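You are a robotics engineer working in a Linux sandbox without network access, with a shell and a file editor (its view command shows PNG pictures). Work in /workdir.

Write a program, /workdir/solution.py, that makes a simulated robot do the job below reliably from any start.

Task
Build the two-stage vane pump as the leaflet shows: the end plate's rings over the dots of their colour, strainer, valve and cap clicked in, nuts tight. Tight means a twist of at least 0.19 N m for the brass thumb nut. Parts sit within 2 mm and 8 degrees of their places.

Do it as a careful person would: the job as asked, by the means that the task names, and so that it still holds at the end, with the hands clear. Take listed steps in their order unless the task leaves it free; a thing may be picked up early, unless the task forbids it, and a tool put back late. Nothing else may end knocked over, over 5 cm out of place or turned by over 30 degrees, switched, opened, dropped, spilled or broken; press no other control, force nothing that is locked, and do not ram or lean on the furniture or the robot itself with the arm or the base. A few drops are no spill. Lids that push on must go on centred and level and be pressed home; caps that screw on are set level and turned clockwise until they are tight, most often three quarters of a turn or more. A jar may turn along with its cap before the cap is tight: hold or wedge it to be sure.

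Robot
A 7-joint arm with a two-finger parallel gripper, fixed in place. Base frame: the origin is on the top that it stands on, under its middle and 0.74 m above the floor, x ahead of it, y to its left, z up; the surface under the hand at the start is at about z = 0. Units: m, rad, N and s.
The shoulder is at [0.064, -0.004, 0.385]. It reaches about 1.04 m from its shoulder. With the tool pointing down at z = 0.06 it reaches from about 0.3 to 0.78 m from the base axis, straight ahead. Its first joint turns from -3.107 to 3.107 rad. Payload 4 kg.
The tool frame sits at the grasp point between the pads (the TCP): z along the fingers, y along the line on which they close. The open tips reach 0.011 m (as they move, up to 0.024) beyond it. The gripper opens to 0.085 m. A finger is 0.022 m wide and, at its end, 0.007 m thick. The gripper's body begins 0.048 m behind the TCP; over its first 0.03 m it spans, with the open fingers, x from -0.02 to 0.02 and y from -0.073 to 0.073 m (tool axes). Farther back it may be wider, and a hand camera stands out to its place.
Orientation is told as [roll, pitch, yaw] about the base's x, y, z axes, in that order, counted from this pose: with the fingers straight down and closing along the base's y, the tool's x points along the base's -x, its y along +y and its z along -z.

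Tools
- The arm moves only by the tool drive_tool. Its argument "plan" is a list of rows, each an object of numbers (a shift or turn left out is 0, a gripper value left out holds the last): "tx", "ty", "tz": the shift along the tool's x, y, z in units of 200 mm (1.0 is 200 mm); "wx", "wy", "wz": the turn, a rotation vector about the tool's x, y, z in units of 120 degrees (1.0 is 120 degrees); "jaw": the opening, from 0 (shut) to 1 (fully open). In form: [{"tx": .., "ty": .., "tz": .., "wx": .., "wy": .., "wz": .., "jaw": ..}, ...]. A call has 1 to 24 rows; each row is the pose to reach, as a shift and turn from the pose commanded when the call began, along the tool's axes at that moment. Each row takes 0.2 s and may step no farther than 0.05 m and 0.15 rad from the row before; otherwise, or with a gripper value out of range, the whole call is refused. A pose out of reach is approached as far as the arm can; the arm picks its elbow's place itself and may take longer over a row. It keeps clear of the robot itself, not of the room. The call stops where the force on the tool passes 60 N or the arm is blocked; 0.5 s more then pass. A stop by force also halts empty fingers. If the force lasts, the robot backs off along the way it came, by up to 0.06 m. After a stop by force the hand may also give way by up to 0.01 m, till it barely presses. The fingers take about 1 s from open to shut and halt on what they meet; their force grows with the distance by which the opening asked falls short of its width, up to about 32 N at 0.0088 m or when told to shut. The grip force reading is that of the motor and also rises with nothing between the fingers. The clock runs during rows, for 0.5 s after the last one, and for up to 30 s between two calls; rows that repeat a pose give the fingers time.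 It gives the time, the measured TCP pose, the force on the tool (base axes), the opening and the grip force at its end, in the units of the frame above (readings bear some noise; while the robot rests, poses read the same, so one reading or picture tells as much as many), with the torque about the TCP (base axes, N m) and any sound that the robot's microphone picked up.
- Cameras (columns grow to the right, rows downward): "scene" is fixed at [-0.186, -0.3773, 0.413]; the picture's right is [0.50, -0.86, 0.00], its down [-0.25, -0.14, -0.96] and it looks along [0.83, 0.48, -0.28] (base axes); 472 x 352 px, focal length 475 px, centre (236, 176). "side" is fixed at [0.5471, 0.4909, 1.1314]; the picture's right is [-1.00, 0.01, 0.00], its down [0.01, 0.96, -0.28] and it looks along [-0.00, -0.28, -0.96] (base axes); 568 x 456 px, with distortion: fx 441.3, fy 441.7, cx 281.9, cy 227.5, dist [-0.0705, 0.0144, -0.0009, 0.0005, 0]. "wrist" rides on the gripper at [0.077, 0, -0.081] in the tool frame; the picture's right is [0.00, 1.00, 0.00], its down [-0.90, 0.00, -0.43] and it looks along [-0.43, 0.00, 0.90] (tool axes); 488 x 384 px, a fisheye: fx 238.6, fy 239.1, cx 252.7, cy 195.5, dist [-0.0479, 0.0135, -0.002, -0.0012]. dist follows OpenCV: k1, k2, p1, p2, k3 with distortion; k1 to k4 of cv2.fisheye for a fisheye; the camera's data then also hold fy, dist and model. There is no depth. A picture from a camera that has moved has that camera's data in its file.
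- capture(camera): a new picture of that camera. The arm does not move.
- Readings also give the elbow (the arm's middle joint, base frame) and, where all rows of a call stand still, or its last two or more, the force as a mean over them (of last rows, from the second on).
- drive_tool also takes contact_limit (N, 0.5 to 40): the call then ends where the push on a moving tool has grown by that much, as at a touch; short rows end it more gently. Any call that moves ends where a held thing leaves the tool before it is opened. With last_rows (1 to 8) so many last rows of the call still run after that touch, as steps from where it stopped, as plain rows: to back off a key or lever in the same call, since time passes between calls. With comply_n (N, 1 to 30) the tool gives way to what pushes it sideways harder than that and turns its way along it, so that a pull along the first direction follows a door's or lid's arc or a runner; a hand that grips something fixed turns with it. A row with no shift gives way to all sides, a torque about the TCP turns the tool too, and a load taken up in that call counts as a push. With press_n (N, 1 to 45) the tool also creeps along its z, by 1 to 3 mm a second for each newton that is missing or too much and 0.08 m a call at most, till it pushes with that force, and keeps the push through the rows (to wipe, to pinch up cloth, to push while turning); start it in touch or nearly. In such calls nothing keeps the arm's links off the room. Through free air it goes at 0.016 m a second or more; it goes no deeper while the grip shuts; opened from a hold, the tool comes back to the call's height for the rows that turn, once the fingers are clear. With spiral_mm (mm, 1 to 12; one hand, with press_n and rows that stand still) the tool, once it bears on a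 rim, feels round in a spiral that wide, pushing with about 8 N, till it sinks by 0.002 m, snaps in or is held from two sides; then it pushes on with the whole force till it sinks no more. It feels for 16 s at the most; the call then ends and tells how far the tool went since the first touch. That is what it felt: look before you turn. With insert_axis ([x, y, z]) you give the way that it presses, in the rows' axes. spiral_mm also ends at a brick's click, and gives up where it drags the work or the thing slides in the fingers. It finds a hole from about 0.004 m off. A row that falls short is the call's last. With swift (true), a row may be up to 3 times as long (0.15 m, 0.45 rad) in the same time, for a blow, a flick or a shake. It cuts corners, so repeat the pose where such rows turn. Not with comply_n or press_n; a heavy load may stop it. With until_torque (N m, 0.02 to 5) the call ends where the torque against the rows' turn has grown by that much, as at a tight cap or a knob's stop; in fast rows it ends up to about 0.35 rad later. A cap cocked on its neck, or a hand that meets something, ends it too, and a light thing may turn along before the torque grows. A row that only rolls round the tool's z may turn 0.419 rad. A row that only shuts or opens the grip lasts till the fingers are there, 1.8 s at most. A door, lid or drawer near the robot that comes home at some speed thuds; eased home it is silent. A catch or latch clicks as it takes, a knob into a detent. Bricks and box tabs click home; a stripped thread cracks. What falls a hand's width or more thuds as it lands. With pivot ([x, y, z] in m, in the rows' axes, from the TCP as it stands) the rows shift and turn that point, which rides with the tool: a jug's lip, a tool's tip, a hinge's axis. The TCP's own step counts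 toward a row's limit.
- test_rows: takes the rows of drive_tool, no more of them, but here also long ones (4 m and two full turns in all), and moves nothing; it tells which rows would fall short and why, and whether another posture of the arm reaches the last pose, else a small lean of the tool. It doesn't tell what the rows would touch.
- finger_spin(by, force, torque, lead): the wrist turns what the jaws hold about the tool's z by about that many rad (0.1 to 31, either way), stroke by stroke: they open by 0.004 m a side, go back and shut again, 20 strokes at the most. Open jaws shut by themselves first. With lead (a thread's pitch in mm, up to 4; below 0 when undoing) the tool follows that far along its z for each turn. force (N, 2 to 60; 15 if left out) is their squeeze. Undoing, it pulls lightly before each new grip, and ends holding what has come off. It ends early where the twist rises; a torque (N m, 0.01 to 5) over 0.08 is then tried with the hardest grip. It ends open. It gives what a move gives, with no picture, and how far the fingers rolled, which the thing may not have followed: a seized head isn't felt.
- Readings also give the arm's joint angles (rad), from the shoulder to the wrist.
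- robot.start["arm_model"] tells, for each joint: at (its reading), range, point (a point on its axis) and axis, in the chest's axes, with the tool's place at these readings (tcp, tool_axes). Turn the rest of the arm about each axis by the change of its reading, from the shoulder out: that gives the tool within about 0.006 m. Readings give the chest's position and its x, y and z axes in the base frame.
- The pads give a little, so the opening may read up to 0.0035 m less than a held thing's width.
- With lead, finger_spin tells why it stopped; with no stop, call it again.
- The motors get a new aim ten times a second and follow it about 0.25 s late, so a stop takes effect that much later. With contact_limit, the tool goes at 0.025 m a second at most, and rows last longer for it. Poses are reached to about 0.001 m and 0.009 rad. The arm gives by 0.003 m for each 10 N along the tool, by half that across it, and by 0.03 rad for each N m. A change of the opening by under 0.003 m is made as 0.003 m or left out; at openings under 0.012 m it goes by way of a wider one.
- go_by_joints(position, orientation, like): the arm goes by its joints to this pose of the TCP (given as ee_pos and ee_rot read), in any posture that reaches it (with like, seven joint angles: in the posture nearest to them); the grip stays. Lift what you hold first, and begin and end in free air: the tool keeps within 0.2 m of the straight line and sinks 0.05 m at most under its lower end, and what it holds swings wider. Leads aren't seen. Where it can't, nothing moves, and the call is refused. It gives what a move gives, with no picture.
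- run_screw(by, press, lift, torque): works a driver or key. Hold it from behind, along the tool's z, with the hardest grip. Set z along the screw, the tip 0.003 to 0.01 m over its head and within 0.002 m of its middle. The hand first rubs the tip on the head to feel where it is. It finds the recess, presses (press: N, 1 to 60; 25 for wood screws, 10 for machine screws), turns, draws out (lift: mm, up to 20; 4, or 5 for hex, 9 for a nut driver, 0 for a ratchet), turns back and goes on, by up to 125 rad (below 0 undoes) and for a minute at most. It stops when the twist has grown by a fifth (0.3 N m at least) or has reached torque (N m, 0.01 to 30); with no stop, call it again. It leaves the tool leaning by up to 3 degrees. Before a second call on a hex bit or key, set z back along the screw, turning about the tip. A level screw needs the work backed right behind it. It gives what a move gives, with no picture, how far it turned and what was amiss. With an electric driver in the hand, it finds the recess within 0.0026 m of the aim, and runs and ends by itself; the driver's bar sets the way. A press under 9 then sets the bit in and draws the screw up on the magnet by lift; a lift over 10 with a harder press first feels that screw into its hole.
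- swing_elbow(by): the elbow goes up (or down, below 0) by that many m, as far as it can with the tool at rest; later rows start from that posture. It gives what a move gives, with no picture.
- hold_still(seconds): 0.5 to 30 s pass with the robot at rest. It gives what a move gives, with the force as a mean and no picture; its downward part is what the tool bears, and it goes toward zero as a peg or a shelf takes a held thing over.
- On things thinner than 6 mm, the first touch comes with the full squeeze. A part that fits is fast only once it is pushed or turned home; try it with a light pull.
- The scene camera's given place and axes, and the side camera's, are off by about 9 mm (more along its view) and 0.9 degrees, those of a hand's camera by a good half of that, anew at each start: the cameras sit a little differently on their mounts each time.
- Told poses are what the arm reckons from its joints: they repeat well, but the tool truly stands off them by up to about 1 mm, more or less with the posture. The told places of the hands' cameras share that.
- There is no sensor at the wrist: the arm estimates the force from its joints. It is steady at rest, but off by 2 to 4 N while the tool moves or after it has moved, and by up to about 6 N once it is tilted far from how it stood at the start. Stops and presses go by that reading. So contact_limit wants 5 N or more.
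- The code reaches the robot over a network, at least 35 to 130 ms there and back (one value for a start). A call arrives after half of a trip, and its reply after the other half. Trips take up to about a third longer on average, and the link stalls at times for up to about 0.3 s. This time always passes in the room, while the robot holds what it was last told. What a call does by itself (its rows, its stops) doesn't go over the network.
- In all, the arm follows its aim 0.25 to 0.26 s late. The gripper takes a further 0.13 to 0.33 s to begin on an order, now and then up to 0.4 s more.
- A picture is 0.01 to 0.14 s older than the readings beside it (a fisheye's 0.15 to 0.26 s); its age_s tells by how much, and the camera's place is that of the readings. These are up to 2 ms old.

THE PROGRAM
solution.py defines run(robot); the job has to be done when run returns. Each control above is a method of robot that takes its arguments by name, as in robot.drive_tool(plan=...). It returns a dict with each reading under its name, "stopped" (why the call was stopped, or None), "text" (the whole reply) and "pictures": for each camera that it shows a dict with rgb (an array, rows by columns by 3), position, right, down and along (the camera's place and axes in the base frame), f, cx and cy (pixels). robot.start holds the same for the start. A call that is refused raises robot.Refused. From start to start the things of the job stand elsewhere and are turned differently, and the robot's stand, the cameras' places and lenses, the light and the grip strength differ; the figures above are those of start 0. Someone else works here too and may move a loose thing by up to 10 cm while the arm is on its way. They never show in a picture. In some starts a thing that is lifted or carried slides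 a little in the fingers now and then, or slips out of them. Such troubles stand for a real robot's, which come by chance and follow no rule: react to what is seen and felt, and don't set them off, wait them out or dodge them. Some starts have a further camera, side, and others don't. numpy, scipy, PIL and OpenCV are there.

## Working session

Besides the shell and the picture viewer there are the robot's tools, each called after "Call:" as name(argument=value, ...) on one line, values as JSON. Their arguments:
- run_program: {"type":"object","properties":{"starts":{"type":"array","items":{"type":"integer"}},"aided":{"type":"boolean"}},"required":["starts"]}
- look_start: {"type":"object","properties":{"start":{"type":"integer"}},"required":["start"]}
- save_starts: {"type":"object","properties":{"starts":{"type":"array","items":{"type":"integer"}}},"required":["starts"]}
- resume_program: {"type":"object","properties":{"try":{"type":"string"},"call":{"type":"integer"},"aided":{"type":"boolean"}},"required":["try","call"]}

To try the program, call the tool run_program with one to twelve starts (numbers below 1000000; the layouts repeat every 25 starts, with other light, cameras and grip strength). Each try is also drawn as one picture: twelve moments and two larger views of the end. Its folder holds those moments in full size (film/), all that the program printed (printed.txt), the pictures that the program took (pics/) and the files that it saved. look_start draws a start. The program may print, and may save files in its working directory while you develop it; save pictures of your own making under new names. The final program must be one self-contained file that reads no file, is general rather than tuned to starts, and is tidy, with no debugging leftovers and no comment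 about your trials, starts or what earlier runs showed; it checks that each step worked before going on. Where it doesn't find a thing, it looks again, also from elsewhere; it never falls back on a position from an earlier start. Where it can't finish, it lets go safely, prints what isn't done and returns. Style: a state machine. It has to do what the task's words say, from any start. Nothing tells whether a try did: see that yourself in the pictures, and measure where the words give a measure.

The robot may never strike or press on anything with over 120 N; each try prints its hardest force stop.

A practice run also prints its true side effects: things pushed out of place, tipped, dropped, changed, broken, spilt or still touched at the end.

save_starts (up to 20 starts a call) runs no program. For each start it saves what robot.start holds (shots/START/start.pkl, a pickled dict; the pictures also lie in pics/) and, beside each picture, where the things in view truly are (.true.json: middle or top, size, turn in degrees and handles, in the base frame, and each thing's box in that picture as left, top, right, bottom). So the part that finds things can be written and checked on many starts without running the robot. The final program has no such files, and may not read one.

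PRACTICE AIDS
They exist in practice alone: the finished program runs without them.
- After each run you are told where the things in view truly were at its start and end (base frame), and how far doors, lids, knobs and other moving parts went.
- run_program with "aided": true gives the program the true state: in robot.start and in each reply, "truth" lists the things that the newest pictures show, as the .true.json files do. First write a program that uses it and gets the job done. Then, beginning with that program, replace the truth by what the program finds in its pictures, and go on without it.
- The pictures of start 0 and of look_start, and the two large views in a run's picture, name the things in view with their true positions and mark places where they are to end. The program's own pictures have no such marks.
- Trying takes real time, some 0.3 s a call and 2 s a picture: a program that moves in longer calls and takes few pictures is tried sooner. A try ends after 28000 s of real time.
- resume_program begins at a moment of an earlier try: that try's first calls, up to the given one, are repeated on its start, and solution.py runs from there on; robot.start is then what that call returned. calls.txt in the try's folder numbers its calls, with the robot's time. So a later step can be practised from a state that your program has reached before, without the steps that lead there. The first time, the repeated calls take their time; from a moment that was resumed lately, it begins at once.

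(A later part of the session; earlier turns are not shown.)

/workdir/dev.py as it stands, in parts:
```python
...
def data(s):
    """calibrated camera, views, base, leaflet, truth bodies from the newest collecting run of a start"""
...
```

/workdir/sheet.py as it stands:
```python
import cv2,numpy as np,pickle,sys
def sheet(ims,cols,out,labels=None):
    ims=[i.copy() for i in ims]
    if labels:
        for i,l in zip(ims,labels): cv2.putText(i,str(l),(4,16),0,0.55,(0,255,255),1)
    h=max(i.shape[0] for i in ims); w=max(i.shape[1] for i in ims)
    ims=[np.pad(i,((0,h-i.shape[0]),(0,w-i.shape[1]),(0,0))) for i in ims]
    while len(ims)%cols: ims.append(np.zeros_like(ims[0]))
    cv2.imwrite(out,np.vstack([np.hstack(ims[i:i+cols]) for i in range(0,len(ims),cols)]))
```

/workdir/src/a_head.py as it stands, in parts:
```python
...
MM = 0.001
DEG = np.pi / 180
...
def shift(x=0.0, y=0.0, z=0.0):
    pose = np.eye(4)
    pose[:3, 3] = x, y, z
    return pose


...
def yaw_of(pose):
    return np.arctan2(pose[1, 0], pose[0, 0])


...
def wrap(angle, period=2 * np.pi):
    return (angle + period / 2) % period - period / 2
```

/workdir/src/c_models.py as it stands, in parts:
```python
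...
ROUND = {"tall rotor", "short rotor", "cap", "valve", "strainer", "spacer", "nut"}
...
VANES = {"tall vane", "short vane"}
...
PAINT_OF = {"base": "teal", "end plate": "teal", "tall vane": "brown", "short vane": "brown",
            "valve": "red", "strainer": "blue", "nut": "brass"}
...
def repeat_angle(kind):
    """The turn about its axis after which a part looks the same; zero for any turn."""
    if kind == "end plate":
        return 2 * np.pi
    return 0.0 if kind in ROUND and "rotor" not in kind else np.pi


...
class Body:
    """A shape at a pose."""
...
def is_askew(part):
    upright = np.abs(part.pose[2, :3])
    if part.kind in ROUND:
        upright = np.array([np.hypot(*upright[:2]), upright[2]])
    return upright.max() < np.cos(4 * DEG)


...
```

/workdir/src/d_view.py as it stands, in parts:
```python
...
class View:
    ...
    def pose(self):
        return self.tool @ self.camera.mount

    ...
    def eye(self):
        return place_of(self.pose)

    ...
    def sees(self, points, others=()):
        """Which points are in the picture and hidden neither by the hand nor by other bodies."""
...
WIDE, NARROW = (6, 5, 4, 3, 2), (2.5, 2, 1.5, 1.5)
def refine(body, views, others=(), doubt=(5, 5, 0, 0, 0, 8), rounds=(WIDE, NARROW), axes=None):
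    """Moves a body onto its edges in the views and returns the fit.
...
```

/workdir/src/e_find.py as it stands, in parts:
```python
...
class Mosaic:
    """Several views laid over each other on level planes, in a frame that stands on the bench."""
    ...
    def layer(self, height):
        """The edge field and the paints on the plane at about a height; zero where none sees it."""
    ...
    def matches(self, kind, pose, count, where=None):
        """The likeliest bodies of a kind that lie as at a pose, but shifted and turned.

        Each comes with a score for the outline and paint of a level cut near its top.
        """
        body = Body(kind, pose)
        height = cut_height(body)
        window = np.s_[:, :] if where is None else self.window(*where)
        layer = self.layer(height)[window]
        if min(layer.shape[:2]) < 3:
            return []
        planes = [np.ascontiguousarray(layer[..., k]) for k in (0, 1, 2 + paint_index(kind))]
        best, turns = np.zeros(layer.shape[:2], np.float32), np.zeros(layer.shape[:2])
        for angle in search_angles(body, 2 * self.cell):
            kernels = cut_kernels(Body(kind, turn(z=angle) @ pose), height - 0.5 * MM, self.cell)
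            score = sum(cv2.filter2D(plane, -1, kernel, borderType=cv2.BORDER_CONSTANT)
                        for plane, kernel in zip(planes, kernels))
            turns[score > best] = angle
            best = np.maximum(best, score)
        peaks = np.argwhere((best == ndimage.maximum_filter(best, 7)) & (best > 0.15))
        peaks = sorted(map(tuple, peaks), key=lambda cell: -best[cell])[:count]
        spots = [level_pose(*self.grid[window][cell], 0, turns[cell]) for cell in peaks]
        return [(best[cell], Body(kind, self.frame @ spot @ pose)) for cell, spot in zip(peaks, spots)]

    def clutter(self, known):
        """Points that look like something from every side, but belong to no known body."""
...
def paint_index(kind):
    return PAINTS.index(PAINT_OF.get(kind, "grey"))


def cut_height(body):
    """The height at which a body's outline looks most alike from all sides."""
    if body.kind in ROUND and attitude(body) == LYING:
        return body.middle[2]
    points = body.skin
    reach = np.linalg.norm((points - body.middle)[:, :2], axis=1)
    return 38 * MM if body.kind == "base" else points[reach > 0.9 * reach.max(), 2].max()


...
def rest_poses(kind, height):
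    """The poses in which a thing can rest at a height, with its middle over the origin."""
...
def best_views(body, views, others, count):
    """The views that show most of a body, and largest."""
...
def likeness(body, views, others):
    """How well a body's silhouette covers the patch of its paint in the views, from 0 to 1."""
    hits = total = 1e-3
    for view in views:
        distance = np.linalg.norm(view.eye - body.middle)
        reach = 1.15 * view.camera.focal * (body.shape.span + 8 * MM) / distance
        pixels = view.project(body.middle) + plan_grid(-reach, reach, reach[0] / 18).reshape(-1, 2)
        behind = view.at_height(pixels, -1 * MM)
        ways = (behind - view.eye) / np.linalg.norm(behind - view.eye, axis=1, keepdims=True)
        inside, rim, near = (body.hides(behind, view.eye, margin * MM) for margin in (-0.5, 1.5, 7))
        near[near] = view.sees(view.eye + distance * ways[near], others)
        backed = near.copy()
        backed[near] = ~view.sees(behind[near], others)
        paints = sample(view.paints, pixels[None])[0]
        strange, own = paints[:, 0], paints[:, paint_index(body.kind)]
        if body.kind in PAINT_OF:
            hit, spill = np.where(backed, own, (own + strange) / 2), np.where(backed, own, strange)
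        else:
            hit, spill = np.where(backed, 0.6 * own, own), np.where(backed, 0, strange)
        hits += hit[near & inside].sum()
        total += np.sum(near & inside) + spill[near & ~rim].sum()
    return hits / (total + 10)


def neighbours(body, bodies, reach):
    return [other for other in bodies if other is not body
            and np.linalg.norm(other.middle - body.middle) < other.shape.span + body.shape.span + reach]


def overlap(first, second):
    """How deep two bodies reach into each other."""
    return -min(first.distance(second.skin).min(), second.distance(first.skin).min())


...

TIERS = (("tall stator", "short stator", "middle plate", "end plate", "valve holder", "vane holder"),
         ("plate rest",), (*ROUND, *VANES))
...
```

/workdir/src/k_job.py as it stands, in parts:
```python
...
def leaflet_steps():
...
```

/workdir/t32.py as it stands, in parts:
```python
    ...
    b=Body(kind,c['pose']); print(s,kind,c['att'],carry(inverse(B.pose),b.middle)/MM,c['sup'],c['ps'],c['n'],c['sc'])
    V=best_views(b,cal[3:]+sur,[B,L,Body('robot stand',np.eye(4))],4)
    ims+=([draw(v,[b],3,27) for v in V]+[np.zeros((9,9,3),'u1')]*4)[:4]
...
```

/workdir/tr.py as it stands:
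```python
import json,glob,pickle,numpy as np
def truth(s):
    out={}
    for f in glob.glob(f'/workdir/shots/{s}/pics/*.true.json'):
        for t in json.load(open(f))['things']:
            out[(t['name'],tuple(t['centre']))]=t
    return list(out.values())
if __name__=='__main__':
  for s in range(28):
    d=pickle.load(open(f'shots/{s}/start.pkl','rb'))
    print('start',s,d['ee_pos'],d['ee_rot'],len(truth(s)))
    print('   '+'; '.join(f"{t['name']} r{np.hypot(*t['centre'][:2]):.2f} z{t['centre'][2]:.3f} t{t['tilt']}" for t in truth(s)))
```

View /workdir/v/a.png

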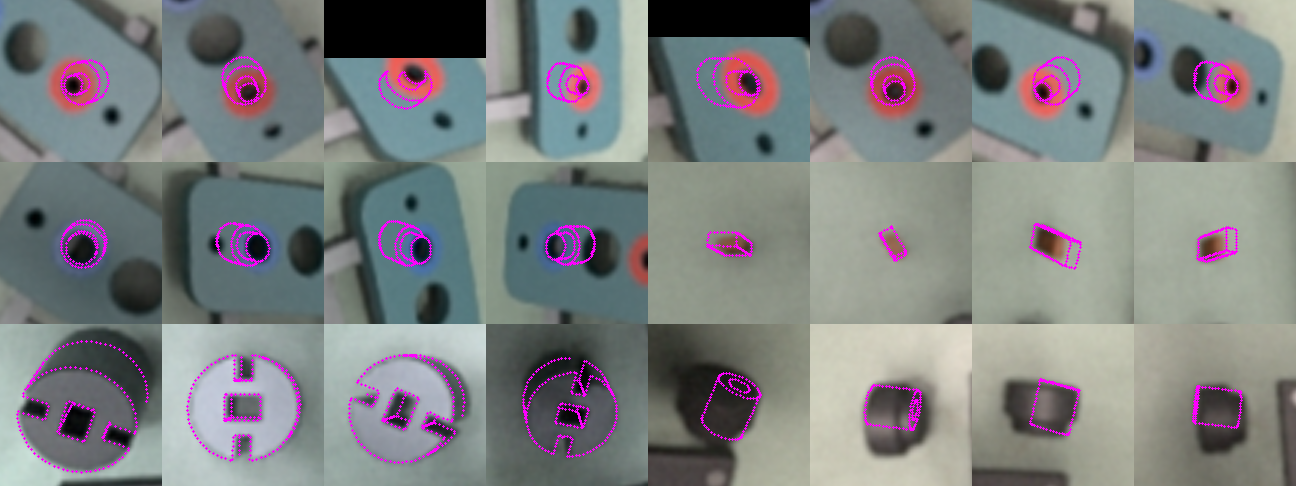

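```bash
cd /workdir && python3 - <<'E'
p='/workdir/src/e_find.py'; s=open(p).read()
s=s.replace('''        planes = [np.ascontiguousarray(layer[..., k]) for k in (0, 1, 2 + paint_index(kind))]
''','''        paint = layer[..., 2 + paint_index(kind)]
        paint = (2 * paint + layer[..., 2]) / 3 if kind in PAINT_OF else paint
        planes = [np.ascontiguousarray(plane) for plane in (layer[..., 0], layer[..., 1], paint)]
''')
s=s.replace('''    return 38 * MM if body.kind == "base" else points[reach > 0.9 * reach.max(), 2].max()
''','''    return 38 * MM if body.kind == "base" else points[reach > 0.98 * reach.max(), 2].max()
''')
s=s.replace('''        near[near] = view.sees(view.eye + distance * ways[near], others)
''','''        near[near] = view.sees(view.eye + distance * ways[near])
        total += 0.5 * np.sum(near & inside)
        near[near] = view.sees(view.eye + distance * ways[near], others)
''').replace("total += np.sum(near & inside) + spill","total += 0.5 * np.sum(near & inside) + spill")
a=s.index('TIERS = (')
s=s[:a]+'''TIERS = (("tall stator", "short stator", "middle plate", "end plate"),
         ("valve holder", "vane holder", "plate rest"), (*sorted(ROUND), *sorted(VANES)))
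LEDGES = {"base": 8 * MM, "vane holder": 8 * MM, "valve holder": 8 * MM, "plate rest": 12 * MM}


class Finder:
    """Finds the loose things in a set of views, the large ones first."""

    def __init__(self, views, base, fixed):
        self.views, self.fixed, self.floor = views, fixed, base.pose[2, 3]
        self.coarse, self.fine = (Mosaic(views, base.pose, (0.62, 0.36), cell, fixed)
                                  for cell in (3 * MM, 1.5 * MM))
        self.found = []

    def find(self, kinds, hints=()):
        """The best bodies for a list of kinds that don't overlap; hints are tried as well."""
        kinds = list(kinds)
        for tier in TIERS:
            guesses = [Body(hint.kind, hint.pose) for hint in hints if hint.kind in tier]
            for kind in tier:
                guesses += self.guesses(kind) if kind in kinds else []
            merits = [self.judge(body) for body in guesses]
            for merit, body in sorted(zip(merits, guesses), key=lambda pair: -pair[0]):
                least = 0.12 if body.kind == "plate rest" else 0.24
                if body.kind in kinds and merit > least and not self.collides(body):
                    body.merit = merit  # dev
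                    kinds.remove(body.kind)
                    self.found.append(body)
        return self.found

    def guesses(self, kind):
        """Rough poses for a kind of thing: on the bench, on a ledge or on the plate rest."""
        small, places = kind in TIERS[2], [(0.0, None)]
        if small:
            places += [(LEDGES[body.kind], (body.middle, body.shape.radius))
                       for body in self.fixed + self.found if body.kind in LEDGES]
        elif kind.endswith("plate"):
            places.append((LEDGES["plate rest"], None))
        guesses = []
        for height, where in places:
            matches = [match for pose in rest_poses(kind, height)
                       for match in (self.fine if small else self.coarse).matches(kind, pose, 25, where)]
            bodies = (body for _, body in sorted(matches, key=lambda match: -match[0])
                      if not self.collides(body, 4 * MM) and self.is_borne(body, 5 * MM))
            guesses += itertools.islice(bodies, 4 if where else 10)
        if kind == "plate rest":
            guesses += [Body(kind, plate.pose @ shift(0, side * 45 * MM, self.floor - plate.bottom))
                        for plate in self.found if plate.bottom > 6 * MM for side in (-1, 1)]
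        return guesses

    def around(self, body, reach=0.0):
        return neighbours(body, self.fixed + self.found, reach)

    def collides(self, body, depth=3 * MM):
        return any(overlap(body, other) > depth for other in self.around(body))

    def touches(self, body, within):
        return any(overlap(body, other) > -within for other in self.around(body))

    def is_borne(self, body, within):
        return (body.bottom < self.floor + 2 * MM or body.kind.endswith("plate")
                or self.touches(body, within))

    def judge(self, body):
        """Fits a body to the views and tells how well its edges and its paint agree with them."""
        others = self.around(body, 80 * MM)
        views = best_views(body, self.views, others, 4)
        loose = body.bottom > self.floor + 2 * MM
        rounds = ((4, 3, 2.5), NARROW)
        fit = refine(body, views, others, (3, 3, 2 * loose, 0, 0, 8), rounds)
        if body.kind in TIERS[2] and self.touches(body, 1 * MM):
            tilted = Body(body.kind, body.pose)
            better = refine(tilted, views, others, (2, 2, 2, 8, 8, 8), rounds)
            if is_askew(tilted) and better.support > fit.support + 0.06:
                body.pose, fit = tilted.pose, better
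        return fit.support * likeness(body, views, others) * self.is_borne(body, 2.5 * MM)
'''
open(p,'w').write(s)
E
cat > t33.py <<'E'
from dev import *
for s in map(int,sys.argv[1:]):
  cal,sur,B,L,th=data(s); t0=time.process_time()
  F=Finder(cal[3:]+sur,B,[B,L,Body('robot stand',np.eye(4))]); kinds=[st.kind for st in leaflet_steps()]+list(TIERS[1])
  found=F.find(kinds); o=[]
  for b in found:
      kinds.remove(b.kind); T=[t for t in th if t.kind==b.kind]; t=min(T,key=lambda t:np.linalg.norm(b.middle-t.t['centre'])) if T else None
      d=np.linalg.norm(b.middle-t.t['centre'])/MM if t else 0
      tilt=np.degrees(np.arccos(b.pose[2,2])); bad=t and (d>2.5 or abs(tilt-t.t['tilt'])>4 or (repeat_angle(b.kind) and abs(wrap(yaw_of(b.pose)/DEG-t.t['yaw'],repeat_angle(b.kind)/DEG))>3))
      if bad or b.merit<0.42: o.append(f"{b.kind} {b.merit:.2f}"+(f" d{d:.0f} tilt{tilt:.0f}/{t.t['tilt']} yaw{wrap(yaw_of(b.pose)/DEG-t.t['yaw'],360):.0f}" if bad else ''))
  cl=F.coarse.clutter(F.fixed+found)
  print(s,'%.0fs'%(time.process_time()-t0),'missing',kinds,'clutter',len(cl),'; '.join(o),flush=True)
  pickle.dump(dict(base=B.pose,leaflet=L.pose,things=[(b.kind,b.pose) for b in found],clutter=cl),open(f'v/scene{s}.pkl','wb'))
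E
export OMP_NUM_THREADS=1 OPENBLAS_NUM_THREADS=1; time (timeout 570 python3 t33.py 0 1 2 3 4 5 6 > v/o0.txt 2>&1 &  timeout 570 python3 t33.py 8 9 10 11 13 16 20 > v/o3.txt 2>&1; wait);  cat v/o0.txt v/o3.txt | cut -c1-260
```

```text
0 75s missing [] clutter 5852 plate rest 0.30; short rotor 0.66 d3 tilt0/0 yaw-0; short vane 0.66 d2 tilt0/0 yaw7; tall vane 0.48 d2 tilt0/0 yaw4; spacer 0.36
1 70s missing [] clutter 5380 end plate 0.59 d1 tilt0/0 yaw-180; plate rest 0.32; short vane 0.62 d1 tilt0/0 yaw-174; cap 0.41; tall vane 0.38 d2 tilt0/0 yaw176
2 75s missing [] clutter 6188 end plate 0.60 d1 tilt0/0 yaw-180; plate rest 0.33
3 79s missing [] clutter 6820 end plate 0.57 d2 tilt0/0 yaw-180; plate rest 0.30; short vane 0.59 d1 tilt0/0 yaw-7; nut 0.58 d81 tilt0/0 yaw-43; spacer 0.36
4 69s missing [] clutter 5906 end plate 0.55 d1 tilt0/0 yaw-180; plate rest 0.29; cap 0.50 d1 tilt4/0 yaw-169; tall vane 0.39 d2 tilt0/0 yaw-6
5 62s missing [] clutter 6019 plate rest 0.33
6 67s missing [] clutter 5930 plate rest 0.31; nut 0.66 d297 tilt0/0 yaw-12; strainer 0.60 d3 tilt90/90 yaw163; short vane 0.55 d2 tilt0/0 yaw177; valve 0.55 d3 tilt90/90 yaw125; tall vane 0.47 d3 tilt0/0 yaw-3; cap 0.36 d3 tilt0/0 yaw9
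8 73s missing [] clutter 5726 end plate 0.59 d1 tilt0/0 yaw180; plate rest 0.29; short vane 0.55 d4 tilt7/0 yaw178; tall vane 0.43 d2 tilt0/0 yaw9; spacer 0.39
9 71s missing [] clutter 5511 plate rest 0.28; short vane 0.46 d1 tilt0/0 yaw7; tall vane 0.40; spacer 0.40; strainer 0.40; tall vane 0.35
10 72s missing [] clutter 5720 plate rest 0.28; nut 0.63 d364 tilt0/0 yaw-17; short vane 0.62 d2 tilt0/0 yaw-4; short vane 0.56 d2 tilt0/0 yaw175; tall vane 0.52 d2 tilt0/0 yaw175
11 79s missing [] clutter 5810 end plate 0.59 d2 tilt0/0 yaw-180; plate rest 0.32; short vane 0.62 d1 tilt0/0 yaw-175; nut 0.56 d3 tilt0/0 yaw-108; short vane 0.55 d3 tilt0/0 yaw-12; spacer 0.41; tall vane 0.41
13 68s missing [] clutter 5900 end plate 0.62 d1 tilt0/0 yaw-180; plate rest 0.31; nut 0.67 d307 tilt0/0 yaw-171; short vane 0.66 d2 tilt0/0 yaw-4; short vane 0.64 d2 tilt0/0 yaw-7; tall vane 0.39 d2 tilt0/0 yaw4
16 63s missing [] clutter 5946 plate rest 0.32; nut 0.64 d380 tilt0/0 yaw-15; tall vane 0.43 d307 tilt0/0 yaw110
20 68s missing [] clutter 5619 end plate 0.56 d1 tilt0/0 yaw-180; plate rest 0.28; short vane 0.57 d1 tilt0/0 yaw-177; short vane 0.54 d1 tilt0/0 yaw-175; nut 0.52 d173 tilt0/0 yaw178; tall vane 0.39 d1 tilt0/0 yaw-175
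real	8m23.586s
user	16m35.233s
sys	0m3.516s
```

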